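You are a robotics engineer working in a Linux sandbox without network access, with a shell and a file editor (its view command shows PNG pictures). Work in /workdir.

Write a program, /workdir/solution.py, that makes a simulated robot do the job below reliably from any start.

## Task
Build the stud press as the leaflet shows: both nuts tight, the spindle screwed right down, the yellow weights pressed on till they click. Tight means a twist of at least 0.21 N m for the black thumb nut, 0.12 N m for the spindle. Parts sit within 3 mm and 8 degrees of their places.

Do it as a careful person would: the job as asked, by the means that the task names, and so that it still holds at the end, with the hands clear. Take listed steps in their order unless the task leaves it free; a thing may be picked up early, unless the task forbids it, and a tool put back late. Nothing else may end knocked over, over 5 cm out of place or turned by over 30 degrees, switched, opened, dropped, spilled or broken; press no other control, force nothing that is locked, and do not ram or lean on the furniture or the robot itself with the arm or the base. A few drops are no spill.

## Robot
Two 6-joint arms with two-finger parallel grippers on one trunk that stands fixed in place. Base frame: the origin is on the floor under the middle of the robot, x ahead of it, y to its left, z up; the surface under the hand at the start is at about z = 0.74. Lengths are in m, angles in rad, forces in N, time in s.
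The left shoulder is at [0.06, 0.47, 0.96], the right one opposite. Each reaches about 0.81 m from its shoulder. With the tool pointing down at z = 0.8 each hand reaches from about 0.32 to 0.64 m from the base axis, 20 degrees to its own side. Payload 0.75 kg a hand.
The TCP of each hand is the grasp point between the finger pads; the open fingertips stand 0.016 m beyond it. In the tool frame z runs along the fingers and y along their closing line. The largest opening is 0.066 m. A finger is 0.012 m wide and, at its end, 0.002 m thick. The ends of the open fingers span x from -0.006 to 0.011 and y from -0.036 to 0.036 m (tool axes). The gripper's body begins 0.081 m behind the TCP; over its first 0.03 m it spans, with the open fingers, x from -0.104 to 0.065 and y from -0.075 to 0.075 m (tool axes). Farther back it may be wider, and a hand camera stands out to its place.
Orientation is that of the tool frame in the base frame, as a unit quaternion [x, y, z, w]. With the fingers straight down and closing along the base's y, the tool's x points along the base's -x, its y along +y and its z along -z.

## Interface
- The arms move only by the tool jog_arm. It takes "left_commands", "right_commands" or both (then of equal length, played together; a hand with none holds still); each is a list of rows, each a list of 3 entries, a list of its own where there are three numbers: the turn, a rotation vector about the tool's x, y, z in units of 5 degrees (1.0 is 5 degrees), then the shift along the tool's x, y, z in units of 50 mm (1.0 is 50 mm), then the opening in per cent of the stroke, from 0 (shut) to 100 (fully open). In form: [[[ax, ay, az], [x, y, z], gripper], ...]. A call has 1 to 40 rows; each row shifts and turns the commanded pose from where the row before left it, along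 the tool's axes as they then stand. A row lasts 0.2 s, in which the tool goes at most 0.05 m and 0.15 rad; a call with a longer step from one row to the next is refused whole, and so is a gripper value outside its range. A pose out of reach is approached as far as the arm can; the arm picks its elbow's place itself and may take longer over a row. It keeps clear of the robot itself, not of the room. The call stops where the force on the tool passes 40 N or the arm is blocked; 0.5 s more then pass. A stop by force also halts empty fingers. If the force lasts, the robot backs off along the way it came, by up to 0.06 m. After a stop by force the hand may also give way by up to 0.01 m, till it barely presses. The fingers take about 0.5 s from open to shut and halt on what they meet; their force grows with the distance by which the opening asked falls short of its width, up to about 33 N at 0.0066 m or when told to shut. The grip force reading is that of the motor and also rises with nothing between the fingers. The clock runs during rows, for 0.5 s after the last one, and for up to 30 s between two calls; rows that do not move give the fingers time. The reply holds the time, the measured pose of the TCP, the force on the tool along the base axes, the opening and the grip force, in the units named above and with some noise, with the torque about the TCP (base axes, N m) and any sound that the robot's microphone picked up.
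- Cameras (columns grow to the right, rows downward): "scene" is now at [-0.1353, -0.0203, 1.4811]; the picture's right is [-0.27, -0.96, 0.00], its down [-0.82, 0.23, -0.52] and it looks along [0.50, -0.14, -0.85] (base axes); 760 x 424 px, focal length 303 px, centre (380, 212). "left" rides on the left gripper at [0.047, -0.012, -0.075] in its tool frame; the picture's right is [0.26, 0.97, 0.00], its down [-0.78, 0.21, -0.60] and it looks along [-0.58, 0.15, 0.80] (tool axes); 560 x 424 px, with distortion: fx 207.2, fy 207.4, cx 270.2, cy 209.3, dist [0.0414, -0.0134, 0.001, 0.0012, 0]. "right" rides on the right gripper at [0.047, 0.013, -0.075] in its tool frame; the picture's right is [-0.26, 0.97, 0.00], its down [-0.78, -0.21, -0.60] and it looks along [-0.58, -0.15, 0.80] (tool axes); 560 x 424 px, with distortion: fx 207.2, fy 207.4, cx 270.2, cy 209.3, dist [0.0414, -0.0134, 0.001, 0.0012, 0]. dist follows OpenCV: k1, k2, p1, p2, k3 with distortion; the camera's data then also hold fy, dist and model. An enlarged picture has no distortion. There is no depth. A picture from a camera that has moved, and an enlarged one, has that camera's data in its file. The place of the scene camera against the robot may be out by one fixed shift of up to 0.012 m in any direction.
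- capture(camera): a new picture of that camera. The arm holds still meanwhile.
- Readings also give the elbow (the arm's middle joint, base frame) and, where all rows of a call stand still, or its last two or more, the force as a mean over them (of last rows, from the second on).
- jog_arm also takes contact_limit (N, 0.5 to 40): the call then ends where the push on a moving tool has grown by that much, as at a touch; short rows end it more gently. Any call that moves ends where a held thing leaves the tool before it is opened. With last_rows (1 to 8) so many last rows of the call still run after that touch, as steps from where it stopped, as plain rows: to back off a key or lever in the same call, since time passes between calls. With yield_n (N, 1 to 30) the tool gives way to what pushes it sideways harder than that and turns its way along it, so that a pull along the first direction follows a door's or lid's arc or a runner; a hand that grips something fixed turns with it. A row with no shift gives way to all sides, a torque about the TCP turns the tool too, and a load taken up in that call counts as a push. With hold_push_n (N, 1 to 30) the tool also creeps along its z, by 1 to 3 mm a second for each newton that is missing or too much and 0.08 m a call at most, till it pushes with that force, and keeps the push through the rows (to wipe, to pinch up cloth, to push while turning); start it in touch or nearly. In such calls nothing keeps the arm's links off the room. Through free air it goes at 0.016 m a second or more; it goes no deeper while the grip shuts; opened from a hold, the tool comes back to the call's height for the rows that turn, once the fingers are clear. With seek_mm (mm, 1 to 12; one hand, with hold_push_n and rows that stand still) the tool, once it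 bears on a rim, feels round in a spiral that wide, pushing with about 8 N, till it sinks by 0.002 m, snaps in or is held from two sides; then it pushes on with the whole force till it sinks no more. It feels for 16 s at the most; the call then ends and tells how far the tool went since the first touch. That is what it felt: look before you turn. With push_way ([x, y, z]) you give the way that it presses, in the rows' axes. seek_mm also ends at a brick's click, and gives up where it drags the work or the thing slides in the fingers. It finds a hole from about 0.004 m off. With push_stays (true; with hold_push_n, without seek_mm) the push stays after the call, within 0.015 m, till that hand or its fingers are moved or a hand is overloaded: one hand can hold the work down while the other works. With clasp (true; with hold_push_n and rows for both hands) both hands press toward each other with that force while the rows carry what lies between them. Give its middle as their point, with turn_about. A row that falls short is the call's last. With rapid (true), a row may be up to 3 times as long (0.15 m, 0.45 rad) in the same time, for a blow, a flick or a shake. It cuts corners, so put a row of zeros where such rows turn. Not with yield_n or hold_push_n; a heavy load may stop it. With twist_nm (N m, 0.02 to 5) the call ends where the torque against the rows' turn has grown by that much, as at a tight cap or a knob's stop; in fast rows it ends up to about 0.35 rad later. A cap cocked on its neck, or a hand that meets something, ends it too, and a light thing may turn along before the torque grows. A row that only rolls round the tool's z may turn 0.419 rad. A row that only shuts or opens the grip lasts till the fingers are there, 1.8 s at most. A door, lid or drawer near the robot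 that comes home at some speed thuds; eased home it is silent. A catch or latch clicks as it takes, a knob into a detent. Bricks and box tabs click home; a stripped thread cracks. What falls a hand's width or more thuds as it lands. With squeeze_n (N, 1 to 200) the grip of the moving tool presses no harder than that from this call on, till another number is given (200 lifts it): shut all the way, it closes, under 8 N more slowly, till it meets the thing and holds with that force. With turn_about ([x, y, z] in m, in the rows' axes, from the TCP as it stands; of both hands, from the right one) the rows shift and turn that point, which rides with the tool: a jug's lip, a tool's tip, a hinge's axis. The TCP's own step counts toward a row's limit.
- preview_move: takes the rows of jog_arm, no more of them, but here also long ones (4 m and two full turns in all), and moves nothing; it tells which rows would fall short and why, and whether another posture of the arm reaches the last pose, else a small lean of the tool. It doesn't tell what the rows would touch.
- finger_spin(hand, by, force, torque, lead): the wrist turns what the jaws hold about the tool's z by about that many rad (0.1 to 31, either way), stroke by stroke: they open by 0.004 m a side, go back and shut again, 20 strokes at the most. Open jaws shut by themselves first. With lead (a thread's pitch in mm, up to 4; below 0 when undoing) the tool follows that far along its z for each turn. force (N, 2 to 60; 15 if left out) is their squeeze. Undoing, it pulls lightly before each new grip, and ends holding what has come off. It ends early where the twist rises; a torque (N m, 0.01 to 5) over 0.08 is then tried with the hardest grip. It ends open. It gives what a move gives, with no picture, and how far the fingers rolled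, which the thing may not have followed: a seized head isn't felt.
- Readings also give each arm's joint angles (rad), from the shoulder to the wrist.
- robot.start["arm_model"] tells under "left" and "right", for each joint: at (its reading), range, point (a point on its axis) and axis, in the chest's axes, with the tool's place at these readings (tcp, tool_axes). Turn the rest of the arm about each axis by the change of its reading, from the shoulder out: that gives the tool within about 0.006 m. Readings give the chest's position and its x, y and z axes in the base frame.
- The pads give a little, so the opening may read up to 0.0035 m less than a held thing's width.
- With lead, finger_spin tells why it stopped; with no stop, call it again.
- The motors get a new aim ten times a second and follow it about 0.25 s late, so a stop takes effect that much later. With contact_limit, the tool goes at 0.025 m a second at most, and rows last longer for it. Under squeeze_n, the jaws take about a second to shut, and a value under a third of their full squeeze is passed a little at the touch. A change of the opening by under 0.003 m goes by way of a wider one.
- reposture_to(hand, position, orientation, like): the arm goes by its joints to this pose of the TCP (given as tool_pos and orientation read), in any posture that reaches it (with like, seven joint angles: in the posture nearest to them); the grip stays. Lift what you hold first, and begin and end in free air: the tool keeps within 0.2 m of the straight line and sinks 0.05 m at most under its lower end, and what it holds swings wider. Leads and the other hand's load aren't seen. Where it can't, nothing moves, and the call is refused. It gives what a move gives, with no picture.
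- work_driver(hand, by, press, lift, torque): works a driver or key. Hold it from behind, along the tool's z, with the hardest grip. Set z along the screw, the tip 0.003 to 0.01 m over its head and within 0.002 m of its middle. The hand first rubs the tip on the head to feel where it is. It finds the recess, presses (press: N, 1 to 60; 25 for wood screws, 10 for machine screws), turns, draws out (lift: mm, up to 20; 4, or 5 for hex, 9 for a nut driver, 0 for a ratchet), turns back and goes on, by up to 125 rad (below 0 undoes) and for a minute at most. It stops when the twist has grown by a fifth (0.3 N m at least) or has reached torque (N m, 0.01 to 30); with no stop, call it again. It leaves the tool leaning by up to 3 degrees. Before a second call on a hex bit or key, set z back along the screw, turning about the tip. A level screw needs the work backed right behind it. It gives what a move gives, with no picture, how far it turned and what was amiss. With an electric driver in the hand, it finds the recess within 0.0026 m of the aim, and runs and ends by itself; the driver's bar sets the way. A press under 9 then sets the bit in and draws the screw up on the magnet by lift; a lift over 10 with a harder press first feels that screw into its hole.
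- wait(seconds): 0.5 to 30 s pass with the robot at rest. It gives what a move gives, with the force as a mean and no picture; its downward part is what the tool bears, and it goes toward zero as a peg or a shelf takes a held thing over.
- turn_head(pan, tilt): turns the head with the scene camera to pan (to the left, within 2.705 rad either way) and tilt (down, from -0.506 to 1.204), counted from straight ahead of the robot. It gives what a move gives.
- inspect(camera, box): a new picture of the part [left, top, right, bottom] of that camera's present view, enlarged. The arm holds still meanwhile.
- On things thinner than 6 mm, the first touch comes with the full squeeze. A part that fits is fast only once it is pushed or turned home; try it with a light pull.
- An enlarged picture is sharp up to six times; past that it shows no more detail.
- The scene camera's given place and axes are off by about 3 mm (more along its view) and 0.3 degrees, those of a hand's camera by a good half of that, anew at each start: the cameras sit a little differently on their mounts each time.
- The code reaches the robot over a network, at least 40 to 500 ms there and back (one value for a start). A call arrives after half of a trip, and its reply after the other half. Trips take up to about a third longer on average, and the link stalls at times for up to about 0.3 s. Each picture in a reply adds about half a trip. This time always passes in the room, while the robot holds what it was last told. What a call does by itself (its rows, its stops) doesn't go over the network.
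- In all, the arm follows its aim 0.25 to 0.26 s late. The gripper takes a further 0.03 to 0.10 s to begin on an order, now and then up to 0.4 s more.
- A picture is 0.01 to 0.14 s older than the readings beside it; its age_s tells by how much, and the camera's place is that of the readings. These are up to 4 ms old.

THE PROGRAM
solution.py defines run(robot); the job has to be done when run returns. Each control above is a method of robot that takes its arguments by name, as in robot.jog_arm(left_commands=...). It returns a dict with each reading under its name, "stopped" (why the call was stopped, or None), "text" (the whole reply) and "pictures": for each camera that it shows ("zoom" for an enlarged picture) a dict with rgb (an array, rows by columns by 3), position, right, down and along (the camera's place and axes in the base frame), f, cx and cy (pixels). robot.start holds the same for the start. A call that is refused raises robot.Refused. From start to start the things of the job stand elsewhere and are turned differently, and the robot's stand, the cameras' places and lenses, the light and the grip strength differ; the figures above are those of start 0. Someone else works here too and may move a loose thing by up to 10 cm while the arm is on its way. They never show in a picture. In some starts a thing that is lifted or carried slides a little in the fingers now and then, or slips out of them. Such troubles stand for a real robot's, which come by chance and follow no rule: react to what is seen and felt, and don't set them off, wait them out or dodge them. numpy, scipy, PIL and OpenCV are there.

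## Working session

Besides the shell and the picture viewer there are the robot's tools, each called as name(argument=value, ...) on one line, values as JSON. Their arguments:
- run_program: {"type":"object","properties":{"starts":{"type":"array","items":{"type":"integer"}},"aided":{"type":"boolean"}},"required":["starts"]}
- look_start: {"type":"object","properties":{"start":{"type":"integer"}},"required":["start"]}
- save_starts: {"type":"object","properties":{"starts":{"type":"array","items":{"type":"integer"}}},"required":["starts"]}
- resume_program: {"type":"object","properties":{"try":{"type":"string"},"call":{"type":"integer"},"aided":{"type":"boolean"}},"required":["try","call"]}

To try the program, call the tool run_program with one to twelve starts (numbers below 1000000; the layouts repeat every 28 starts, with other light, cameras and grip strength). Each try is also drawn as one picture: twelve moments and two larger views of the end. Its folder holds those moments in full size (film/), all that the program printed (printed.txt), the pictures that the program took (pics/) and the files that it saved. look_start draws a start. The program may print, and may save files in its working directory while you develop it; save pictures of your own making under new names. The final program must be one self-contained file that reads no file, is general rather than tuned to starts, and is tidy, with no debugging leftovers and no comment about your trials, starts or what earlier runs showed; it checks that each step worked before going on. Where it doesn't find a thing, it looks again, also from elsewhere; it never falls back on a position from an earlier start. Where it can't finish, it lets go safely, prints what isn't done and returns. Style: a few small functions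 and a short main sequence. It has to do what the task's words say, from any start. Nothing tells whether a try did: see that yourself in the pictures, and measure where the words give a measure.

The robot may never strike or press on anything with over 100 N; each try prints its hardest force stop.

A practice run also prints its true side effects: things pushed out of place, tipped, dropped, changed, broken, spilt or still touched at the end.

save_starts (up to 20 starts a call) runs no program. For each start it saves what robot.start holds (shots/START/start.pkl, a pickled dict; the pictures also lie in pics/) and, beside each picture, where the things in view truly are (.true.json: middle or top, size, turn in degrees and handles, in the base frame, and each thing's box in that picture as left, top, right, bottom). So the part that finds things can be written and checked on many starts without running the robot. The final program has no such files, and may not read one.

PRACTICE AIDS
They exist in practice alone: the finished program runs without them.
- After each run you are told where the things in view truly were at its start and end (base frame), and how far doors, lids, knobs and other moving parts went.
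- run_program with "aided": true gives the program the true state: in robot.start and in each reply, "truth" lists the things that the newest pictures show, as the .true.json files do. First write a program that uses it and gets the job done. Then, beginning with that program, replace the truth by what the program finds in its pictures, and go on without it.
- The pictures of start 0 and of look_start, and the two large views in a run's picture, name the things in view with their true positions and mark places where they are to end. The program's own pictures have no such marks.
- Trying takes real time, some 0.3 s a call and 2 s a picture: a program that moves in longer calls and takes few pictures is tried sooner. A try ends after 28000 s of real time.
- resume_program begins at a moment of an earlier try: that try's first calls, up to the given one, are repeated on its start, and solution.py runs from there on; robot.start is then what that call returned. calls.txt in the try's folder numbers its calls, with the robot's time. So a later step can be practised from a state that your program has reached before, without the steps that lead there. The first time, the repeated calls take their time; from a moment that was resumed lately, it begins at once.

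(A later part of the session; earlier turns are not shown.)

```bash
cd /workdir; cat src/a_math.py src/b_view.py src/c_shape.py
```

```text
"""Builds the stud press of the leaflet with both arms.

The grain of the bench, mapped once by the scene camera, is the reference by which the hand
cameras find where the hands truly are. Parts are found by colour, measured by fitting their
edges, and looked at again before each grip, in the fingers, and after each fitting.
"""
import itertools
from functools import cached_property, lru_cache

import cv2
import numpy as np
from scipy.optimize import least_squares
from scipy.spatial import ConvexHull
from scipy.stats import qmc

cv2.setNumThreads(1)
MM = 0.001
DEG = np.pi / 180
BENCH = 0.74
EX, EY, EZ = np.eye(3)


class Trouble(Exception):
    """A step did not work."""


# ---------------------------------------------------------------- poses (4 x 4 matrices)

def rot(vector):
    return cv2.Rodrigues(np.asarray(vector, float))[0]


def rotvec(R):
    skew = np.array([R[2, 1] - R[1, 2], R[0, 2] - R[2, 0], R[1, 0] - R[0, 1]]) / 2
    sine, cosine = np.linalg.norm(skew), (np.trace(R) - 1) / 2
    if cosine < -0.9:
        return cv2.Rodrigues(np.ascontiguousarray(R))[0].ravel()
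    return skew * (np.arctan2(sine, cosine) / sine if sine > 1e-9 else 1)


def pose(position=(0, 0, 0), R=None):
    T = np.eye(4)
    T[:3, 3] = position
    if R is not None:
        T[:3, :3] = R
    return T


def turned(axis, angle):
    return pose(R=rot(np.asarray(axis) * angle))


def upright(x, y, z=BENCH, yaw=0.0):
    return pose((x, y, z), rot(EZ * yaw))


def inverse(T):
    return pose(-T[:3, :3].T @ T[:3, 3], T[:3, :3].T)


def carry(T, points):
    return np.asarray(points) @ T[:3, :3].T + T[:3, 3]


def nudged(T, step):
    """T shifted by step[:3] and turned by step[3:] about its own origin, in base axes."""
    return pose(T[:3, 3] + step[:3], rot(step[3:]) @ T[:3, :3])


def difference(A, B):
    """The step that takes B to A."""
    return np.r_[A[:3, 3] - B[:3, 3], rotvec(A[:3, :3] @ B[:3, :3].T)]


def raised(T, height):
    return pose(T[:3, 3] + EZ * height, T[:3, :3])


def unit(v):
    return v / np.maximum(np.linalg.norm(v, axis=-1, keepdims=True), 1e-12)


def norm(v):
    return float(np.linalg.norm(v))


def heading(T):
    return float(np.arctan2(T[1, 0], T[0, 0]))


def lean(T):
    return float(np.arccos(np.clip(T[2, 2], -1, 1)))


def wrapped(angle, period=2 * np.pi):
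    return (angle + period / 2) % period - period / 2


def square_axes(columns):
    u, _, vt = np.linalg.svd(np.column_stack(columns))
    return u @ vt


def from_quaternion(q):
    q = np.asarray(q, float)
    return rot(unit(q[:3]) * 2 * np.arctan2(norm(q[:3]), q[3]))


def pointing_down(position, yaw=0.0, tilt=(0, 0)):
    """A tool pose with the fingers down, then leant by the horizontal rotation vector tilt."""
    return pose(position, rot([*tilt, 0]) @ rot(EZ * yaw) @ np.diag([-1.0, 1, -1]))


# ---------------------------------------------------------------- pictures and the bench map

COLOURS = {  # ranges of the logarithms of red / green, blue / green, blue / red and brightness
    "green": (-0.12, 0.085, -0.12, 0.075, -1, 1, -2, 0.6),
    "shade": (-0.12, 0.2, -0.12, 0.2, -1, 1, -2, -0.22),
    "blue": (-0.6, 0.2, 0.13, 1.2, 0.12, 2, -2, 0.5),
    "red": (0.45, 3, -0.35, 0.4, -3, 0, -2, 1),
    "yellow": (0.1, 0.55, -3, -0.4, -3, -0.6, -0.45, 1.5),
    "brass": (0.11, 0.6, -0.9, 0.06, -1.3, -0.1, -2, 0.8),
    "wood": (0.22, 0.55, -0.3, 0.03, -0.8, -0.25, -0.8, 0.8),
    "black": (0.06, 0.3, 0.05, 0.33, -0.16, 0.17, -3, -0.05),
    "steel": (0.06, 0.33, 0.04, 0.3, -0.22, 0.13, -1.1, 1.5),
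    "white": (-0.1, 0.33, -0.08, 0.33, -0.35, 0.3, 0.3, 2),
}


class View:
    """A picture with its lens and its camera pose T."""

    def __init__(self, picture):
        self.picture, self.rgb = picture, np.ascontiguousarray(picture["rgb"])
        self.T = pose(picture["position"], square_axes([picture[k] for k in ("right", "down", "along")]))
        self.focal = np.array([picture["f"], picture.get("fy", picture["f"])])
        self.centre = np.array([picture["cx"], picture["cy"]])
        self.dist = np.array(picture.get("dist", np.zeros(5)), float)
        self.size = np.array(self.rgb.shape[1::-1])
        self.blocked = np.zeros(self.rgb.shape[:2], np.uint8)

    @property
    def eye(self):
        return self.T[:3, 3]

    @cached_property
    def tone(self):
        return np.log(blur(self.rgb.astype(np.float32), 0.6) + 20)

    @cached_property
    def bench_tone(self):
        pixels = self.project(np.mgrid[0.27:0.6:0.01, -0.42:0.36:0.01, BENCH:1].reshape(3, -1).T)
        tones = sample(self.tone, pixels[self.shows(pixels)])
        return np.median(tones - tones[:, 1:2], 0) + np.median(tones[:, 1])

    @cached_property
    def green(self):
        r, g, b = cv2.split(blur(self.tone, 1) - self.bench_tone)
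        return ((abs(r - g) < 0.09) & (abs(b - g) < 0.09) & (g > -1) & (self.blocked == 0)).astype(np.uint8)

    @cached_property
    def light(self):
        """The bench's brightness round each eighth pixel."""
        green, width = self.green[::8, ::8].astype(np.float32), self.focal[0] / 100
        light = (self.tone[::8, ::8] - self.bench_tone).mean(-1) * green
        return (blur(light, width) + 0.03 * light.sum() / (green.sum() + 1)) / (blur(green, width) + 0.03)

    def tinted(self, pixels, colours):
        """Whether the pixels show one of the colours, judged against the bench's own."""
        r, g, b = np.moveaxis(sample(self.tone, pixels) - self.bench_tone, -1, 0)
        tint = np.stack([r - g, b - g, b - r, (r + g + b) / 3 - sample(self.light, pixels / 8)], -1)
        found = [((tint > COLOURS[c][::2]) & (tint < COLOURS[c][1::2])).all(-1) for c in colours]
        return np.any(found, 0) & self.shows(pixels)

    def project(self, points):
        local = (np.asarray(points) - self.eye) @ self.T[:3, :3]
        depth = np.maximum(local[..., 2], 1e-4)
        x, y = (np.clip(local[..., k] / depth, -1.6, 1.6) for k in (0, 1))
        if self.dist.any():
            k1, k2, p1, p2, k3 = self.dist
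            r2 = x * x + y * y
            gain = 1 + r2 * (k1 + r2 * (k2 + r2 * k3))
            x, y = (x * gain + 2 * p1 * x * y + p2 * (r2 + 2 * x * x),
                    y * gain + 2 * p2 * x * y + p1 * (r2 + 2 * y * y))
        return np.stack([x, y], -1) * self.focal + self.centre

    def shows(self, pixels, margin=2):
        inside = ((pixels >= margin) & (pixels <= self.size - 1 - margin)).all(-1)
        return inside & (sample(self.blocked, pixels, cv2.INTER_NEAREST) == 0)


def sample(image, pixels, method=cv2.INTER_LINEAR):
    pixels = np.asarray(pixels, np.float32)
    if pixels.size == 0:
        return np.zeros(pixels.shape[:-1] + image.shape[2:], image.dtype)
    where = pixels if pixels.ndim == 3 else pixels.reshape(1, -1, 2)
    return cv2.remap(image, where, None, method, borderMode=cv2.BORDER_REPLICATE).reshape(pixels.shape[:-1] + image.shape[2:])


def blur(image, sigma):
    return cv2.GaussianBlur(image, (0, 0), sigma)


def on_bench(T, rays):
    """Where rays (camera axes) from the camera pose T meet the bench."""
    rays = rays @ T[:3, :3].T
    return T[:3, 3] + rays * (BENCH - T[2, 3]) / rays[..., 2:]


def peak_offset(a, b, c):
    return 0.5 * (a - c) / np.minimum(a - 2 * b + c, -1e-9)


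class BenchMap:
    """The grain of the bench top, at one cell a millimetre."""
    CORNER, CELLS, PATCH = np.array([0.15, -0.68]), (660, 1300), 17

    def __init__(self, view):
        self.grain, self.bare = self.flatten(view, tuple(slice(0, n) for n in self.CELLS))

    def point(self, row, column):
        return np.stack([self.CORNER[0] + row * MM, self.CORNER[1] + column * MM, BENCH + 0 * row], -1)

    def cell(self, point):
        return np.round((np.asarray(point)[..., :2] - self.CORNER) / MM).astype(int)

    def window(self, point, reach):
        return tuple(slice(int(np.clip(c - reach / MM, 0, n - 9)), int(np.clip(c + reach / MM, 9, n)))
                     for c, n in zip(self.cell(point), self.CELLS))

    def flatten(self, view, window):
        pixels = view.project(self.point(*np.mgrid[window]))
        mask = sample(cv2.erode(view.green, np.ones((5, 5), np.uint8), borderValue=0), pixels, cv2.INTER_NEAREST)
        mask = (mask & view.shows(pixels)).astype(np.float32)
        shade = sample(np.log(view.rgb.sum(-1, dtype=np.float32) + 10), pixels)

        def mean(values, sigma):
            return blur(values * mask, sigma) / (blur(mask, sigma) + 1e-6)

        grain = (mean(shade, 0.9) - mean(shade, 3.5)) * mask
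        return grain / np.sqrt(mean(grain * grain, 8) + 1e-5), mask

    def matches(self, view, search):
        """Rays of the view (camera axes) and the points of the map that they show."""
        window = self.window(view.eye, min(1.5 * (view.eye[2] - BENCH), 0.36))
        grain, mask = self.flatten(view, window)
        half, wide = self.PATCH, self.PATCH + search
        usable = cv2.blur(mask * self.bare[window], (2 * half + 1,) * 2)[half:-half:12, half:-half:12] > 0.6
        spots = np.argwhere(usable) * 12 + half
        seen, mapped = [], []
        for i, j in spots[::len(spots) // 150 + 1]:
            row, column = i + window[0].start, j + window[1].start
            if min(row, column, self.CELLS[0] - 1 - row, self.CELLS[1] - 1 - column) < wide:
                continue
            fit = cv2.matchTemplate(self.grain[row - wide:row + wide + 1, column - wide:column + wide + 1],
                                    grain[i - half:i + half + 1, j - half:j + half + 1], cv2.TM_CCOEFF_NORMED)
            _, best, _, (b, a) = cv2.minMaxLoc(fit)
            if best > 0.4 and 0 < min(a, b) and max(a, b) < 2 * search:
                shift = [a + peak_offset(*fit[a - 1:a + 2, b]) - search,
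                         b + peak_offset(*fit[a, b - 1:b + 2]) - search, 0]
                seen.append(self.point(row, column))
                mapped.append(seen[-1] + np.array(shift) * MM)
        if len(seen) < 15:
            return None
        seen, mapped = np.array(seen, float), np.array(mapped, float)
        _, agree = cv2.findHomography(seen[:, :2] / MM, mapped[:, :2] / MM, cv2.RANSAC, 1 + search / 40)
        if agree is None or agree.sum() < max(15, 0.3 * len(seen)):
            return None
        agree = agree.ravel() > 0
        return carry(inverse(view.T), seen[agree]), mapped[agree]

    def locate(self, view, searches):
        """Corrects the view's pose by the grain and gives the matches, or None if too few show."""
        for search in searches:
            found = self.matches(view, search)
            if found is None:
                return None
            rays, points = found
            trust = np.r_[[1 / MM] * 3, [4 / DEG] * 3] * (0.5 if search < 10 else 0.005)
            step = least_squares(
                lambda s: np.r_[(on_bench(nudged(view.T, s), rays) - points)[:, :2].ravel() / MM, s * trust],
                np.zeros(6), x_scale=MM, loss="soft_l1", f_scale=0.4, max_nfev=8).x
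            view.T = nudged(view.T, step)
        return found


def stitched(wide, tiles):
    """One view, five times as fine as the wide one, from enlarged pictures of the same camera."""
    spans = [np.array([wide.centre + (corner - tile.centre) * wide.focal / tile.focal
                       for corner in (np.zeros(2), tile.size - 1)]) * 5 for tile in tiles]
    origin = np.min(spans, (0, 1))
    size = tuple((np.max(spans, (0, 1)) - origin).astype(int) + 1)
    view = View(dict(wide.picture, rgb=np.zeros((*size[::-1], 3), np.uint8)))
    view.T, view.focal, view.centre = wide.T, 5 * wide.focal, 5 * wide.centre - origin

    def placed(source, image):
        scale = view.focal / source.focal
        warp = np.column_stack([np.diag(scale), view.centre - scale * source.centre])
        return cv2.warpAffine(image.astype(np.float32), warp, size)

    coarse, total, weights = placed(wide, wide.rgb), 0, 0
    for tile in tiles:
        inside = cv2.distanceTransform(np.pad(np.ones(tile.rgb.shape[:2], np.uint8), 1), cv2.DIST_C, 3)[1:-1, 1:-1]
        weight, rgb = placed(tile, np.clip(inside - 1, 0, 15))[..., None], placed(tile, tile.rgb)
        total, weights = total + weight * rgb * (weight * coarse).sum((0, 1)) / (weight * rgb).sum((0, 1)), weights + weight
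    view.rgb = np.where(weights > 0, total / np.maximum(weights, 1e-6), coarse).clip(0, 255).astype(np.uint8)
    view.bench_tone = wide.bench_tone
    return view


# ---------------------------------------------------------------- shapes, and fitting them to pictures

FAR = 25 * MM


def ring(radius, count):
    angles = np.arange(count) * 2 * np.pi / count
    return radius * np.column_stack([np.cos(angles), np.sin(angles), np.zeros(count)])


def spaced(a, b, step):
    count = int(norm(b - a) / step) + 1
    return a + (b - a) * (np.arange(count)[:, None] + 0.5) / count


class Solid:
    """A convex body, given by its corners (in mm)."""

    def __init__(self, corners):
        self.corners = np.asarray(corners, float) * MM
        hull = ConvexHull(self.corners)
        self.planes = np.unique(hull.equations.round(7), axis=0)
        self.ridges = [self.corners[np.delete(hull.simplices[k], j)] for k, j in np.argwhere(hull.neighbors >= 0)
                       if hull.neighbors[k, j] > k
                       and hull.equations[k, :3] @ hull.equations[hull.neighbors[k, j], :3] < 0.99]
        self.edge_points = [spaced(a, b, 2 * MM) for a, b in self.ridges]

    def outline(self, eye):
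        return [(points, np.tile(unit(b - a), (len(points), 1)))
                for points, (a, b) in zip(self.edge_points, self.ridges)]

    def filling(self):
        """Points spread through the body, a little inside it."""
        low, high = self.corners.min(0), self.corners.max(0)
        points = low + (high - low) * qmc.Halton(3, scramble=False).random(int(np.sort(high - low)[1:].prod() / 12e-6) + 9)
        return points[(points @ self.planes[:, :3].T + self.planes[:, 3]).max(-1) < -0.8 * MM]

    def hides(self, points, eye):
        at_points = points @ self.planes[:, :3].T + self.planes[:, 3] + 0.15 * MM
        at_eye = self.planes[:, :3] @ eye + self.planes[:, 3] + 0.15 * MM
        crossing = at_points / (at_points - at_eye + 1e-12)
        enter = np.where(at_points > at_eye, crossing, 0).max(-1).clip(0)
        leave = np.where(at_points < at_eye, crossing, 1).min(-1).clip(None, 1)
        return enter < leave


def brick(length, width, low, high, x=0, y=0):
    return Solid([(x + a * length / 2, y + b * width / 2, z) for a in (-1, 1) for b in (-1, 1) for z in (low, high)])


def circle(centre, radius):
    points = ring(radius, max(16, int(2 * np.pi * radius / (1.5 * MM))))
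    return centre + points, unit(np.cross(EZ, points))


class Round(Solid):
    """An upright cylinder whose top edge may be bevelled."""

    def __init__(self, diameter, low, high, x=0, y=0, bevel=0.0, sunk=False):
        super().__init__(np.vstack([ring(diameter / 2, 12) + (x, y, z) for z in (low, high - bevel)]
                                   + [ring(diameter / 2 - bevel, 12) + (x, y, high)]))
        self.radius, self.ends = diameter / 2 * MM, np.array([(x, y, low), (x, y, high - bevel)]) * MM
        self.circles = [circle(self.ends[1] + EZ * bevel * MM, self.radius - bevel * MM)]
        self.circles += [] if sunk else [circle(self.ends[0], self.radius)]

    def outline(self, eye):
        toward = (eye - self.ends[0]) * (1, 1, 0)
        if norm(toward) < 1.5 * self.radius:
            return self.circles
        angle, line = np.arccos(self.radius / norm(toward)), spaced(*self.ends, 1.5 * MM)
        return self.circles + [(line + rot(EZ * a) @ unit(toward) * self.radius, np.tile(EZ, (len(line), 1)))
                               for a in (angle, -angle)]


class Ball(Solid):
    def __init__(self, diameter, height):
        self.radius, self.centre = diameter / 2 * MM, EZ * height * MM
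        levels = np.linspace(-height, diameter / 2 - 0.5, 6)
        super().__init__(np.vstack([ring(np.sqrt(diameter ** 2 / 4 - z * z), 10) + EZ * (height + z) for z in levels]))

    def outline(self, eye):
        toward, sine = unit(eye - self.centre), self.radius / norm(eye - self.centre)
        across = unit(np.cross(toward, (0.6, 0.8, 0.001)))
        axes = np.array([across, np.cross(toward, across), toward])
        points, tangents = circle(EZ * self.radius * sine, self.radius * np.sqrt(1 - sine * sine))
        points = self.centre + points @ axes
        return [(points[points[:, 2] > 0], (tangents @ axes)[points[:, 2] > 0])]


class Shape:
    """A rigid thing: convex solids, and rims (diameter, height, x, y in mm) of holes in their top faces."""

    def __init__(self, *solids, rims=()):
        self.solids = solids
        self.rims = [circle(np.array([x, y, z]) * MM, d / 2 * MM) for d, z, x, y in rims]
        self.corners = np.vstack([solid.corners for solid in solids])
        self.low, self.high = self.corners.min(0), self.corners.max(0)
        self.middle = (self.low + self.high) / 2
        self.radius = np.linalg.norm(self.corners - self.middle, axis=1).max()
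        self.skin = np.vstack([self.corners] + [points[::2] for solid in solids for points in solid.edge_points])
        self.planes = np.vstack([solid.planes for solid in solids])
        self.firsts = np.cumsum([0] + [len(solid.planes) for solid in solids[:-1]])

    @cached_property
    def filling(self):
        points = np.vstack([solid.filling() for solid in self.solids])
        return points[np.linspace(0, len(points) - 1, min(len(points), 110)).astype(int)]

    def distances(self, points):
        return np.maximum.reduceat(points @ self.planes[:, :3].T + self.planes[:, 3], self.firsts, 1).min(1)

    def distance(self, points):
        near = ((points > self.low - FAR) & (points < self.high + FAR)).all(1)
        return self.distances(points[near]).min(initial=FAR)

    def hides(self, T, points, eye):
        points, eye = carry(inverse(T), points), carry(inverse(T), eye)
        hidden = np.zeros(len(points), bool)
        near = np.linalg.norm(np.cross(unit(points - eye), self.middle - eye), axis=1) < self.radius
        if near.any():
            hidden[near] = np.any([solid.hides(points[near], eye) for solid in self.solids], 0)
        return hidden

    def outline(self, T, view, others=()):
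        """The points of the edges that the view shows, and their directions, in base axes."""
        eye = carry(inverse(T), view.eye)
        edges = self.rims + [edge for solid in self.solids for edge in solid.outline(eye)]
        points, tangents = carry(T, np.vstack([e[0] for e in edges])), np.vstack([e[1] for e in edges]) @ T[:3, :3].T
        keep = view.shows(view.project(points), 3) & (np.linalg.norm(np.cross(tangents, unit(points - view.eye)), axis=1) > 0.2)
        for shape, place in [(self, T), *others]:
            keep[keep] = ~shape.hides(place, points[keep], view.eye)
        return points[keep], tangents[keep]


def clearance(shape, T, other, U):
    """The gap between two shapes, FAR at the most and below 0 where they overlap."""
    between = inverse(T) @ U
    middle = carry(between, other.middle)
    if norm(middle - middle.clip(shape.low, shape.high)) > other.radius + FAR:
        return FAR
    return min(shape.distance(carry(between, other.skin)), other.distance(carry(inverse(between), shape.skin)))


class Edges:
    """How sharply a view changes across the outline of a shape, at steps along each normal."""
    STEP = 0.5

    def __init__(self, shape, T, view, others, reach):
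        points, tangents = shape.outline(T, view, others)
        points, tangents = points[::len(points) // 250 + 1], tangents[::len(points) // 250 + 1]
        pixels = view.project(points)
        along = unit(view.project(points + tangents * 1e-4) - pixels)
        normals = along[:, ::-1] * (1, -1)
        slopes = np.column_stack([((view.project(points + axis * 1e-4) - pixels) * normals).sum(1) / 1e-4
                                  for axis in np.eye(3)])
        self.slopes = np.hstack([slopes, np.cross(points - T[:3, 3], slopes)])
        self.scale = np.linalg.norm(slopes, axis=1)
        half = int((reach * np.median(self.scale) if len(points) else 0) / self.STEP) + 8
        self.offsets = np.arange(-half, half + 1) * self.STEP
        spots = pixels[:, None] + normals[:, None] * self.offsets[:, None]
        change = sum(sample(view.tone, spots + (along * side + normals * 0.7)[:, None])
                     - sample(view.tone, spots + (along * side - normals * 0.7)[:, None]) for side in (-1, 0, 1))
        self.change = np.linalg.norm(change, axis=-1) / 3 * view.shows(spots)
        self.strength = self.change / (self.change + 0.15)

    def scores(self, steps, tolerance):
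        index = np.rint((steps @ self.slopes.T - self.offsets[0]) / self.STEP).astype(int)
        width = int(tolerance * np.median(self.scale) / self.STEP) * 2 + 3
        wide = cv2.blur(cv2.dilate(self.strength, np.ones((1, width), np.uint8)), (width - 2, 1))
        return wide[np.arange(len(wide)), index.clip(0, len(self.offsets) - 1)].sum(1)

    def nearest(self, step, spread):
        """For each point the offset of the best edge near where step puts it, and that edge's strength."""
        a, b, c = self.change[:, :-2], self.change[:, 1:-1], self.change[:, 2:]
        peaks = self.offsets[1:-1] + peak_offset(a, b, c).clip(-0.5, 0.5) * self.STEP
        width = np.hypot(spread * self.scale, 0.5)[:, None]
        merit = (self.strength[:, 1:-1] * ((b >= a) & (b > c))
                 * np.exp(-0.5 * ((peaks - (self.slopes @ step)[:, None]) / width) ** 2))
        best = np.arange(len(merit)), merit.argmax(1)
        return peaks[best], merit[best]


def spreads(xy, z=0.0, tilt=0.0, yaw=0.0):
    """How far a pose may be off, in mm and degrees."""
    return np.diag([xy * MM, xy * MM, z * MM, tilt * DEG, tilt * DEG, yaw * DEG])


@lru_cache(maxsize=None)
def scatter(dimensions):
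    return 2 * qmc.Halton(dimensions, scramble=False).random(100 * dimensions) - 1


def fit(shape, T, views, spread, others=(), rounds=3):
    """The pose near T (within the columns of spread) whose edges the views show best, and how well (0 to 1)."""
    spread = spread[:, abs(spread).sum(0) > 0]
    amounts, start, quality = np.zeros(spread.shape[1]), T, 0.0
    for turn in range(rounds):
        size = 0.3 ** turn
        reach = size * (abs(spread[:3]).max() + abs(spread[3:]).max() * shape.radius) * 1.5
        edges = [e for e in (Edges(shape, T, view, others, reach) for view in views) if len(e.slopes) > 3]
        if not edges:
            return T, 0.0
        slopes, step = np.vstack([e.slopes for e in edges]) @ spread, np.zeros(len(amounts))
        for part in (1, 0.5, 0.25) if turn < 2 else ():
            trials = np.vstack([step, step + size * part * scatter(len(step))])
            step = trials[sum(e.scores(trials @ spread.T, reach * part / 16) for e in edges).argmax()]
        for width in np.array([1, 0.6, 0.35, 0.25]) * max(reach / 12, 0.7 * MM):
            offsets, weights = np.hstack([e.nearest(spread @ step, width) for e in edges])
            pull = slopes.T * weights ** 2 / 4
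            step = np.linalg.solve(pull @ slopes + np.eye(len(step)), pull @ offsets - amounts)
        amounts, quality = amounts + step, float(weights.mean())
        T = nudged(start, spread @ amounts)
    return T, quality


def refit(shape, T, views, spread, others=()):
    """Like fit, but seeks farther round where the edges match only fairly."""
    near = fit(shape, T, views, spread, others)
    far = fit(shape, T, views, 3.5 * spread, others) if near[1] < 0.5 else near
    return fit(shape, far[0], views, spread, others) if far[1] > near[1] + 0.04 else near
```

```bash
cd /workdir; cat src/d_parts.py src/e_arm.py
```

```text
# ---------------------------------------------------------------- the parts (mm, z up from each part's foot)

POST, PIN, PIN_ROW, ARM_PIN = 58, 26, 44, 48
DECK, SHOULDER, POST_TOP = 21.5, 121, 154
SIDES = (-1, 1)
SHAPES = {
    "bed": Shape(brick(169.5, 107.5, 0, DECK, 0, 6),
                 *[solid for s in SIDES for solid in (Round(13.7, DECK, SHOULDER, s * POST, bevel=1),
                                                      Round(7.8, SHOULDER, POST_TOP, s * POST, bevel=1, sunk=True),
                                                      Round(5.8, DECK, 33.5, s * PIN, PIN_ROW, bevel=1.5))],
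                 rims=[(13.1, DECK, 0, 0)]),
    "anvil": Shape(Round(24, 11, 25, bevel=1), Round(12, 0, 11, sunk=True)),
    "fence": Shape(brick(84, 18, 0, 15.7), rims=[(7.5, 15.7, s * PIN, 0) for s in SIDES]),
    "spring": Shape(Round(26, 0, 45, bevel=1), rims=[(15.2, 45, 0, 0)]),
    "bush": Shape(Round(26.7, 0, 4.5, bevel=0.5), Round(20, 4.5, 17, bevel=2), rims=[(14.8, 17, 0, 0)]),
    "ram plate": Shape(brick(151.5, 37.7, 0, 12), rims=[(13.1, 12, 0, 0)] + [(21.4, 12, s * POST, 0) for s in SIDES]),
    "punch": Shape(Round(22, 30, 50, bevel=1.5), Round(12, 0, 30, sunk=True)),
    "cross bar": Shape(brick(151.7, 31.8, 0, 14), Round(21.5, 12, 16, sunk=True),
                       rims=[(12.7, 16, 0, 0)] + [(9.2, 14, s * POST, 0) for s in SIDES]),
    "washer": Shape(Round(22, 0, 4, bevel=0.6), rims=[(9, 4, 0, 0)]),
    "nut": Shape(Round(27.6, 0, 14.3, bevel=0.7, sunk=True), rims=[(8.6, 14.3, 0, 0)]),
    "spindle": Shape(brick(115, 12, 63.5, 71), Round(21.5, 56.5, 74.5, bevel=1), Round(12, 0, 56.5, sunk=True),
                     *[Round(5.8, 71, 82.5, s * ARM_PIN, bevel=1.5) for s in SIDES]),
    "weight": Shape(Ball(29.8, 11.5)),
    "block": Shape(brick(210, 56, 0, 42), rims=[(13, 42, x, 0) for x in (-60, 25, 80)]),
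    "rest": Shape(brick(100, 40, 0, 4.5)),
}
PAINT = {"bed": ["blue"], "anvil": ["black"], "fence": ["white"], "spring": ["red"], "bush": ["brass", "yellow"],
         "ram plate": ["white", "steel"], "punch": ["steel", "black", "white", "shade"], "cross bar": ["blue"], "washer": ["steel", "white"],
         "nut": ["black"], "spindle": ["black", "steel"], "weight": ["yellow"], "block": ["wood"], "rest": ["wood", "brass"]}
TWICE = {"spring", "bush", "washer", "nut", "weight"}
FLAT = {"fence", "ram plate", "cross bar", "bed", "block"}
THREADED = {"nut", "spindle"}
ROUND = TWICE | {"anvil", "punch"}

TIP = 16.5
HAND_BODY = [brick(43, 153, -99, -70), brick(24, 48, -89, -66, 52), brick(72, 46, -139, -91, -75),
             brick(20, 30, -113, -82, -30), brick(80, 60, -240, -99)]
FOREARM = Shape(Round(76, -35, 260))
PLINTH = Shape(brick(400, 1300, 500, 835, -15))


@lru_cache(maxsize=None)
def hand_shape(gap, short=0):
    """The gripper in tool axes, with its fingers gap mm apart and short mm taken off their tips."""
    sections = [(TIP - short, -2.5, 9.5, 0, 2), (-36, -20, 20, 4, 22), (-49, -25, 28, 5, 26), (-58, -28, 30, 6, 27),
                (-70, -21, 21, 7, 27)]
    fingers = [Solid([(x, side * (gap / 2 + y), z) for z, x0, x1, y0, y1 in part for x in (x0, x1) for y in (y0, y1)])
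               for side in SIDES for part in (sections[:2], sections[1:])]
    return Shape(*fingers, *HAND_BODY)


# ---------------------------------------------------------------- the arms

JOINTS = [0, 1, 3, 4, 5, 6]
DEAD_BAND = np.array([5.6, 15.3, 11, 3.4, 4.2, 6.2]) * 1e-3
SAG = np.array([0, -17, -12, 0, 1.5, 0]) * 1e-3
SAG_RANGE = np.array([3, 10, 9, 5, 5, 4]) * 1e-3
STROKE = 0.066


class Arm:
    """One arm: its kinematics, their calibration, and moves that allow for the joints' friction."""

    def __init__(self, robot, name):
        self.robot, self.name, self.side = robot, name, 1 if name == "left" else -1
        model, chest = robot.start["arm_model"][name], np.array(robot.start["chest position"])
        self.rest, self.limits = (np.array(model[k])[JOINTS] for k in ("at", "range"))
        self.axes = unit(np.array(model["axis"])[JOINTS])
        self.points = np.array(model["point"])[JOINTS] + chest
        self.rest_tool = pose(model["tcp"] + chest, square_axes(model["tool_axes"]))
        self.read_mount = inverse(self.rest_tool) @ View(robot.start["pictures"][name]).T
        self.mount, self.offsets, self.fix = self.read_mount, np.zeros(6), np.eye(4)
        self.sag, self.opening, self.bench_tone = SAG, STROKE, None
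        self.load, self.load_pose, self.hold, self.snapped = None, None, None, False
        self.note(robot.start)
        self.command, self.lost = self.q + SAG, np.ones(6, bool)

    def chain(self, q):
        """The tool pose at the joint angles q, with each joint's axis and a point on it."""
        R, t, axes, points = np.eye(3), np.zeros(3), np.empty((6, 3)), np.empty((6, 3))
        for k in range(6):
            axes[k], points[k] = R @ self.axes[k], R @ self.points[k] + t
            R = R @ rot(self.axes[k] * (q[k] - self.rest[k]))
            t = points[k] - R @ self.points[k]
        return pose(t, R) @ self.rest_tool, axes, points

    def jacobian(self, q):
        T, axes, points = self.chain(q)
        return T, np.vstack([np.cross(axes, T[:3, 3] - points).T, axes.T])

    def tool_at(self, q):
        return self.fix @ self.chain(q + self.offsets)[0]

    @property
    def tool(self):
        return self.tool_at(self.q)

    def joints_for(self, T, q, passing=False):
        """The readings near q that put the tool at T, or None if it is out of easy reach. In passing, the roll may fall short."""
        if self.stretch(T) > (1 if passing else 0.985):
            return None
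        T = inverse(self.fix) @ T
        for _ in range(25):
            now, J = self.jacobian(q + self.offsets)
            step = np.linalg.solve(J.T @ J + 1e-6 * np.eye(6), J.T @ difference(T, now))
            q = q + step / max(1, abs(step).max() / 0.5)
            if abs(step).max() < 2e-4:
                q[5] = q[5].clip(-2.98, 2.98) if passing else wrapped(q[5])
                inside = (q > self.limits[:, 0] + 0.06) & (q < self.limits[:, 1] - 0.06)
                return q if inside.all() and q[4] > 0.2 else None
        return None

    def posture(self, T):
        """The readings that put the tool at T in the arm's usual posture, or None."""
        q, out = np.array([0, 0.5, 1.1, 0, 1.4, 0]), self.outreach(T)
        if self.stretch(T) > 0.985 or norm(out[:2]) < 0.17:
            return None
        for k, now in ((0, lambda U: self.outreach(U)), (5, lambda U: U[:3, 0])):
            U, axes, _ = self.chain(q)
            q[k] = np.arctan2(np.cross(now(U), now(T)) @ axes[k], np.cross(now(U), axes[k]) @ np.cross(now(T), axes[k]))
        return self.joints_for(T, q)

    def outreach(self, T):
        """From the shoulder to the wrist, with the tool at T."""
        return carry(inverse(self.fix) @ T @ inverse(self.rest_tool), self.points[4]) - self.points[1]

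    def stretch(self, T):
        return norm(self.outreach(T)) / self.span

    def drawn_in(self, T):
        """T, moved toward the shoulder as far as it takes to reach it."""
        out = self.outreach(T)
        excess = norm(out[:2]) - np.sqrt((0.975 * self.span) ** 2 - out[2] ** 2)
        return pose(T[:3, 3] - unit(out * (1, 1, 0)) * max(excess, 0), T[:3, :3])

    def bodies(self, q, gap):
        """The shapes of hand, forearm and load, with their poses."""
        T, (_, _, points) = self.tool_at(q), self.chain(q + self.offsets)
        along = unit(points[3] - points[4])
        across = unit(np.cross(EZ, along))
        found = [(hand_shape(round(gap / MM), 3), T), (FOREARM, pose(points[4], np.column_stack([across, np.cross(along, across), along])))]
        return found + ([(self.load.shape, T @ self.load_pose)] if self.load else [])

    @property
    def span(self):
        return norm(self.points[2] - self.points[1]) + norm(self.points[4] - self.points[2])

    def wound(self, q=None):
        """How far the wrist is rolled in the direction that screws things down."""
        return -self.side * (self.q if q is None else q)[5]

    def joints_behind(self, T, q, turn_noise):
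        """Joint readings q, sharpened by the tool pose T that was read with them."""
        now, J = self.jacobian(q)
        weights = np.r_[[1 / 6e-5] * 3, [1 / turn_noise] * 3][:, None] ** 2
        return q + np.linalg.solve(J.T @ (weights * J) + np.eye(6) / 6e-4 ** 2,
                                   (weights * J).T @ difference(T, now))

    def note(self, reply):
        self.reply = reply
        read = pose(self.read("tool_pos"), from_quaternion(self.read("orientation")))
        self.q = self.joints_behind(read, self.read("joint angles")[JOINTS], 7e-4)
        self.gap = float(self.read("finger_gap"))
        return reply

    def read(self, what):
        return np.array(self.reply[f"{self.name}_{what}"])

    def play(self, rows, **options):
        """Runs rows (turn, shift); says whether they ran to their end."""
        percent = float(np.clip(100 * self.opening / STROKE, 0, 100))
        rows = [[list(turn / (5 * DEG)), list(shift / 0.05), percent] for turn, shift in rows]
        stopped = self.note(self.robot.jog_arm(**{self.name + "_commands": rows}, **options))["stopped"]
        self.snapped |= any(sound in self.reply["text"].partition("heard")[2] for sound in ("snap", "click"))
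        if stopped or "hold_push_n" in options or "out of reach" in self.reply["text"]:
            self.command, self.lost = self.q + self.sag, np.ones(6, bool)
        return not stopped

    def stand(self, count=1, **options):
        return self.play([(np.zeros(3), np.zeros(3))] * count, **options)

    def push(self, force):
        return self.stand(10, hold_push_n=force, push_way=list(-self.tool[2, :3]))

    def roll(self, by, rate=0.4, **options):
        count = int(abs(by) / rate) + 1
        self.command = self.command - np.eye(6)[5] * self.side * by
        return self.play([(EZ * by / count, np.zeros(3))] * count, **options)

    def follow(self, path, still=0, free=True, **options):
        """Goes through the joint readings in path, leading each joint by its dead band. Free moves teach the sag."""
        rows, aim, way, mark, turning = [], self.chain(self.command)[0], np.zeros(6), self.q, self.q
        for q in path:
            now = np.where(abs(q - mark) > 6e-4, np.sign(q - mark), way)
            way, mark, turning = now, np.where(abs(q - mark) > 6e-4, q, mark), np.where(now == way, turning, mark)
            self.command = q + self.sag + 0.88 * way * DEAD_BAND
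            step = difference(self.chain(self.command)[0], aim)
            count = int(max(norm(step[:3]) / 0.049, norm(step[3:]) / 0.149)) + 1
            for _ in range(count):
                rows.append((aim[:3, :3].T @ step[3:] / count, aim[:3, :3].T @ step[:3] / count))
                aim = nudged(aim, step / count)
        rows += [(np.zeros(3), np.zeros(3))] * still
        if not all(self.play(rows[begin:begin + 40], **options) for begin in range(0, len(rows), 40)):
            return False
        if free:
            lag, slid = self.command - self.sag - self.q, way * (self.q - turning) > 1.5e-3
            slid |= (way == 0) & (abs(self.q - turning) > 3e-3)
            miss = lag - np.where(slid, np.sign(self.q - turning) * DEAD_BAND, lag.clip(-DEAD_BAND, DEAD_BAND))
            miss *= np.where(self.lost, 1, 0.25 if len(path) < 3 else 0.6)
            sag = np.where(self.lost, self.sag, (self.sag + miss).clip(SAG - SAG_RANGE, SAG + SAG_RANGE))
            self.command, self.sag, self.lost = self.command - miss + sag - self.sag, sag, self.lost & ~slid
        return True

    def line(self, goal, q=None, stride=0.03, end=None):
        """Joint readings for a straight move of the tool from q to goal, or None."""
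        q = self.q if q is None else q
        end = self.joints_for(goal, q) if end is None else end
        if end is None:
            return None
        start, first, path = self.tool_at(q)[:3, 3], q, []
        count = int(max(norm(goal[:3, 3] - start) / stride, abs(end - q)[[0, 3, 5]].max() / 0.11,
                        norm(difference(goal, self.tool_at(q))[3:]) / 0.11)) + 1
        for part in np.arange(1, count) / count:
            between = first + part * (end - first)
            q = self.joints_for(pose(start + part * (goal[:3, 3] - start), self.tool_at(between)[:3, :3]), between, True)
            if q is None:
                return None
            path.append(q)
        return path + [end]

    def move(self, goal, stride=0.03, **options):
        path = self.line(goal, stride=stride)
        if path is None:
            raise Trouble(f"the {self.name} hand can't reach there")
        return self.follow(path, **options)

    def nudge(self, goal, scale, **options):
        """A short move to goal, give or take scale, with as few joints as may be: those at rest don't waver."""
        error, J = difference(goal, self.tool) / scale, self.jacobian(self.q)[1] / scale[:, None]
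        for joints in ([1], [3, 5], [1, 3, 5], [3, 4, 5], [1, 3, 4, 5], [0, 1, 3, 4, 5]):
            step = np.zeros(6)
            step[joints] = np.linalg.lstsq(J[:, joints], error, rcond=None)[0]
            if norm(error - J @ step) < 0.9:
                return self.follow([self.q + step], **options)
        return self.move(goal, **options)

    def settle(self, goal, across, along, turn, tries=8):
        """Corrects until the tool is at goal, within so many mm across and up, and degrees."""
        scale = spreads(across, along, turn, turn).diagonal()
        for _ in range(tries):
            error = difference(goal, self.tool) / scale
            if max(norm(error[:2]), abs(error[2]), norm(error[3:])) < 1:
                return True
            self.nudge(goal, scale)
        return False

    def grip(self, opening, **options):
        self.opening = opening
        return self.stand(**options)

    @property
    def shape(self):
        return hand_shape(round(self.gap / MM))

    def mask(self, view):
        for finger in self.shape.solids[:4]:
            pixels = view.project(carry(view.T @ inverse(self.mount), np.vstack(finger.edge_points)))
            cv2.fillConvexPoly(view.blocked, cv2.convexHull(pixels.round().astype(np.int32)), 1)
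        view.blocked = cv2.dilate(view.blocked, np.ones((int(view.focal[0] / 80) * 2 + 3,) * 2, np.uint8))
        return view

    def snap(self):
        """A picture of the hand camera, posed by the calibrated arm."""
        view = View(self.robot.capture(camera=self.name)["pictures"][self.name])
        self.q = self.joints_behind(view.T @ inverse(self.read_mount), self.q, 1e-4)
        view.T = self.chain(self.q + self.offsets)[0] @ self.mount
        if self.bench_tone is not None:
            view.bench_tone = self.bench_tone
        return self.mask(view)

    def look(self, bench):
        """A picture of the hand camera, posed by the bench's grain, which also corrects the tool's pose."""
        view = self.snap()
        expected = view.T
        if not bench.locate(view, [5]):
            view.T = self.fix @ expected
        self.fix = view.T @ inverse(expected)
        return view

    def zoom(self, view, point, radius):
        """An enlarged picture round a point, taken from where view was."""
        half = np.clip(radius * view.focal[0] / norm(point - view.eye) * 1.2, 36, 150) * np.array([4 / 3, 1])
        middle = np.clip(view.project(point), half, view.size - half)
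        box = [int(v) for v in np.r_[middle - half, middle + half]]
        close = View(self.robot.inspect(camera=self.name, box=box)["pictures"]["zoom"])
        close.T = view.T
        return self.mask(close)
```

```bash
cd /workdir; cat src/f_calib.py src/g_find.py
```

```text
# ---------------------------------------------------------------- calibration

def scene_picture(robot, wide):
    """The bench as the scene camera shows it in enlarged pictures."""
    size, tiles = np.array([152, 85]), []
    top, bottom = wide.project([(0.75, 0, BENCH + 0.03), (0.2, 0, BENCH)])[:, 1]
    for row in np.linspace(top, bottom - size[1], int((bottom - top - 5) / (size[1] - 5)) + 1):
        x = on_bench(wide.T, np.r_[0, (row + size[1] - wide.centre[1]) / wide.focal[1], 1])[0]
        left, right = wide.project([(x + 0.05, 0.52, BENCH), (x + 0.05, -0.56, BENCH)])[:, 0]
        for column in np.linspace(left, right - size[0], int((right - left - 5) / (size[0] - 5)) + 1):
            box = [int(v) for v in np.r_[column, row, (column, row) + size]]
            tiles.append(View(robot.inspect(camera="scene", box=box)["pictures"]["zoom"]))
    return stitched(wide, tiles)


def calibration_poses(arm):
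    """Hand poses high over the bench that differ in place, roll and lean."""
    spots = [(0.33, 0.33, 0.00, 1.0, 0.0, 0.0), (0.43, 0.36, 0.00, -0.9, 0.0, -0.3),
             (0.44, 0.20, 0.02, -1.9, -0.3, -0.1), (0.33, 0.06, 0.00, -1.0, 0.0, 0.0),
             (0.31, 0.13, 0.01, 0.6, 0.35, 0.1), (0.36, 0.24, 0.02, 1.9, 0.0, 0.15)]
    s = arm.side
    return [pointing_down((x, s * y, BENCH + 0.21 + z), s * yaw, (s * a, b)) for x, y, z, yaw, a, b in spots]


def calibrate(arms, wide, shots):
    """Fits the scene camera's pose and each arm's joint offsets and camera mount to the shots."""
    spread = np.r_[[10 * MM] * 3, [0.3 * DEG] * 3,
                   np.tile(np.r_[[1 * DEG] * 3, [3 * DEG] * 3, [1.7 * MM] * 3, [0.17 * DEG] * 3], 2),
                   np.tile(np.r_[[0.2 * MM] * 3, [0.04 * DEG] * 3], len(shots))]
    pairs = [(rays[::len(rays) // 50 + 1], carry(inverse(wide.T), points)[::len(rays) // 50 + 1])
             for _, _, rays, points in shots]

    def arm_terms(x, arm):
        terms = x[6 + 12 * arms.index(arm):]
        return terms[:6], nudged(arm.read_mount, terms[6:12])

    def misses(scaled):
        x, found = scaled * spread, [scaled]
        scene = nudged(wide.T, x[:6])
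        for k, ((arm, q, _, _), (rays, scene_rays)) in enumerate(zip(shots, pairs)):
            offsets, mount = arm_terms(x, arm)
            camera = nudged(arm.chain(q + offsets)[0] @ mount, x[30 + 6 * k:36 + 6 * k])
            found.append((on_bench(camera, rays) - on_bench(scene, scene_rays))[:, :2].ravel() / (0.3 * MM))
        return np.concatenate(found)

    x = least_squares(misses, np.zeros(len(spread)), max_nfev=5, method="trf", x_scale=30.0).x * spread
    wide.T = nudged(wide.T, x[:6])
    for arm in arms:
        arm.offsets, arm.mount = arm_terms(x, arm)


# ---------------------------------------------------------------- finding things

class Thing:
    """A part or an obstacle at the pose T; fitted is the step that put it on the press."""

    def __init__(self, kind, T, shape=None):
        self.kind, self.T, self.shape = kind, T, shape or SHAPES[kind]
        self.fitted, self.doubted = None, False

    @property
    def middle(self):
        return carry(self.T, self.shape.middle)


def taken(points, view, things):
    """Whether known things hide the points, or lie behind them and explain the colour there."""
    found = np.zeros(len(points), bool)
    rays = points - view.eye
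    behind = view.eye + rays * (BENCH - view.eye[2]) / np.minimum(rays[:, 2:], -0.01)
    for thing in things:
        inside = thing.shape.hides(thing.T, behind, view.eye)
        if inside.any() and thing.kind in PAINT:
            inside[inside] = (thing.shape.hides(thing.T, points[inside], view.eye)
                              | view.tinted(view.project(points[inside]), PAINT[thing.kind]))
        found |= inside
    return found


def coverage(kind, T, view, things):
    """The shares of a part at T that the view shows in its colour, and that it can show at all."""
    points = carry(T, SHAPES[kind].filling)
    pixels = view.project(points)
    free = view.shows(pixels) & ~taken(points, view, things)
    return (view.tinted(pixels, PAINT[kind]) & free).mean(), free.mean()


def plan_of(view, colours, step=2 * MM, height=0.0):
    """Cells of a level plane over the bench, and whether the view shows one of the colours there."""
    rows, columns = np.meshgrid(np.arange(0.17, 0.86, step), np.arange(-0.8, 0.72, step), indexing="ij")
    cells = np.dstack([rows, columns, np.full(rows.shape, BENCH + height)])
    return cells, view.tinted(view.project(cells), colours).astype(np.uint8)


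def patches(mask, width):
    """The parts of a mask that are at least so many cells wide, largest first."""
    wide = cv2.morphologyEx(mask, cv2.MORPH_OPEN, np.ones((width | 1,) * 2, np.uint8))
    _, labels, stats, _ = cv2.connectedComponentsWithStats(wide)
    return [labels == k + 1 for k in np.argsort(-stats[1:, cv2.CC_STAT_AREA])]


def obstacle(footprint, rise):
    outline = cv2.approxPolyDP(cv2.convexHull(footprint[:, :2].astype(np.float32)), 2 * MM, True)[:, 0]
    outline = np.column_stack([outline, np.full(len(outline), BENCH)])
    return Thing("obstacle", np.eye(4), Shape(Solid(np.vstack([outline, outline + rise]) / MM)))


def find_table(view):
    cells, green = plan_of(view, ["green"])
    top = cells[patches(green, 9)[0]]
    return obstacle(np.vstack([top, top * (0, 1, 1) + EX * top[:, 0].max()]), (0, 0, -0.2))


def inset(table, points):
    """How far inside the bench's outline the points lie."""
    return -table.shape.distances(points.reshape(-1, 3) * (1, 1, 0) + EZ * (BENCH - 0.1)).reshape(points.shape[:-1])


def find_clutter(view, things, table, width):
    """Whatever else stands on the bench and is wider than width. The leaflets lean back as they rise."""
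    cells, green = plan_of(view, ["green"])
    other = (green == 0) & (inset(table, cells) > 0) & view.shows(view.project(cells))
    other[other] = ~np.any([thing.shape.hides(thing.T, cells[other], view.eye) for thing in things], 0)
    return [obstacle(cells[cv2.dilate(patch.astype(np.uint8), None) > 0], (0.19, 0, 0.25) if patch.sum() > 4000 else (0, 0, 0.035))
            for patch in patches(cv2.medianBlur(other.astype(np.uint8), 5), int(width / (2 * MM)))]


def resting(kind, tip=0, roll=0):
    """The pose of a part on z = 0, tipped about its x and rolled about its shank by so many degrees."""
    shape, R = SHAPES[kind], rot(EX * tip * DEG) @ rot(EZ * roll * DEG)
    return pose(-R @ shape.filling.mean(0) * (1, 1, 0) - EZ * (shape.corners @ R[2]).min(), R)


def rests(kind):
    """The ways in which a part can lie."""
    ways = {"spindle": [(90, 0), (70, 20), (70, -20)], "punch": [(90, 0)]}.get(kind, [])
    return [resting(kind, *way) for way in [(0, 0), *ways]]


def seats(kind, things):
    """Places that hold a part off the bench."""
    spots = {("anvil", "block"): [(80, 31)], ("spindle", "block"): [(-60, 6), (25, 6)],
             ("punch", "block"): [(25, 12), (-60, 12)], ("washer", "rest"): [(-28, 13), (28, 13)]}
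    return [thing.T @ pose((x * MM, 0, z * MM)) for thing in things for x, z in spots.get((kind, thing.kind), [])]


def yaws(kind, T):
    if kind in ROUND and abs(T[2, 2]) > 0.99:
        return [0.0]
    return np.arange(0, 360 if lean(T) > 0.1 else 180, 10) * DEG


def peaks(values, places, apart, count):
    values, found = np.array(values, float), []
    while len(found) < count and values.max(initial=0) > max(0.1, 0.3 * values[found[:1]].sum()):
        found.append(values.argmax())
        values[np.linalg.norm(places - places[found[-1]], axis=1) < apart] = 0
    return found


def guesses(kind, view, things, table):
    """Rough poses at which the view shows a patch of a part's colour and form."""
    shape, found = SHAPES[kind], []
    step = np.clip(np.sort(shape.high - shape.low)[1] / 8, 2.5 * MM, 7 * MM) if kind != "spindle" else 3 * MM
    for rest in rests(kind):
        centre = carry(rest, shape.filling.mean(0))
        cells, tinted = plan_of(view, PAINT[kind], step, centre[2])
        tinted[tinted > 0] = ~taken(cells[tinted > 0], view, things)
        solid = cv2.medianBlur(tinted & ~plan_of(view, ["green"], step, centre[2])[1], 3) & (inset(table, cells) > -0.01)
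        spots = cells[cv2.dilate(solid, np.ones((7, 7), np.uint8)) > 0] * (1, 1, 0) + EZ * BENCH
        tinted = blur(tinted.astype(np.float32), 0.8)

        def shares(points):
            rays = spots[:, None] + points - view.eye
            points = view.eye + rays * (cells[0, 0, 2] - view.eye[2]) / rays[..., 2:]
            return sample(tinted, (points - cells[0, 0])[..., 1::-1] / step).mean(1)

        for yaw in yaws(kind, rest) if len(spots) else []:
            turn = turned(EZ, yaw) @ rest
            body = carry(turn, shape.filling[::2])
            halo = body + unit((body - centre) * (1, 1, 0)) @ rot(EZ * 0.8) * 4 * step
            scores = shares(body) - 0.7 * shares(halo)
            found += [(scores[k], pose(spots[k]) @ turn) for k in peaks(scores, spots, 6 * step, 12)]
    marks = np.array([carry(T, [shape.middle + axis * (shape.high - shape.low) / 2 for axis in (EZ, -EZ, EX * (kind not in ROUND))]).ravel() for _, T in found])
    return [found[k][1] for k in peaks([score for score, _ in found], marks, 6 * step, 50 if kind in ("punch", "spindle") else 12)]


def perches(T, view, things):
    """T, and the poses along the same line of sight at which a part stands on a flat thing."""
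    found = [T]
    for thing in things:
        if thing.kind in FLAT:
            top = carry(thing.T, thing.shape.solids[0].corners)[:, 2].max()
            U = pose(T[:3, 3] + (view.eye - T[:3, 3]) * (top - BENCH) / (view.eye[2] - BENCH), T[:3, :3])
            if lean(T) < 0.1 and thing.shape.distance(carry(inverse(thing.T), U[None, :3, 3])) < 5 * MM:
                found.append(U)
    return found


def slack(kind, T, size):
    """How a part near T may be placed otherwise, within size mm."""
    if lean(T) > 20 * DEG or kind == "spindle":
        return spreads(size, size / 2, size, 1.5 * size)
    return spreads(size, 0, 0, 0 if kind in ROUND else min(size, 8))


def judged(kind, T, views, things, size, rounds=3):
    """How sure it is that the views show the part near T, and its pose there."""
    near = [thing for thing in things if norm(thing.middle - T[:3, 3]) < thing.shape.radius + 0.25]
    T, quality = fit(SHAPES[kind], T, views, slack(kind, T, size), [(thing.shape, thing.T) for thing in near], rounds)
    share, free = coverage(kind, T, views[0], near)
    return quality * min(1, share / (0.7 * free + 0.1)), T


def best(findings, count):
    return sorted(findings, key=lambda finding: -finding[0])[:count]


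def flips(kind, T):
    """T, and the poses turned end for end that look much the same."""
    return [T] + [T @ pose((0, y * MM, 0)) @ turned(EZ, np.pi) for y in {"bed": (12, 0), "block": (0,)}.get(kind, ())]


def find(kind, views, things, table):
    """The surest pose of a part of this kind that the first view shows, with how sure it is."""
    first = 16 if SHAPES[kind].radius > 0.075 else 8

    def sifted(poses):
        found = [judged(kind, T, views, things, first, 1) for T in poses]
        for count, size in ((6, first), (2, 4)):
            found = [judged(kind, U, views, things, size) for _, T in best(found, count) for U in flips(kind, T)]
        return best(found + [(0, None)], 1)[0]

    seated = sifted([seat @ turned(EZ, yaw) for seat in seats(kind, things) for yaw in yaws(kind, seat)])
    if seated[0] > 0.38:
        return seated
    return best([seated, sifted([U for T in guesses(kind, views[0], things, table) for U in perches(T, views[0], things)])], 1)[0]
```

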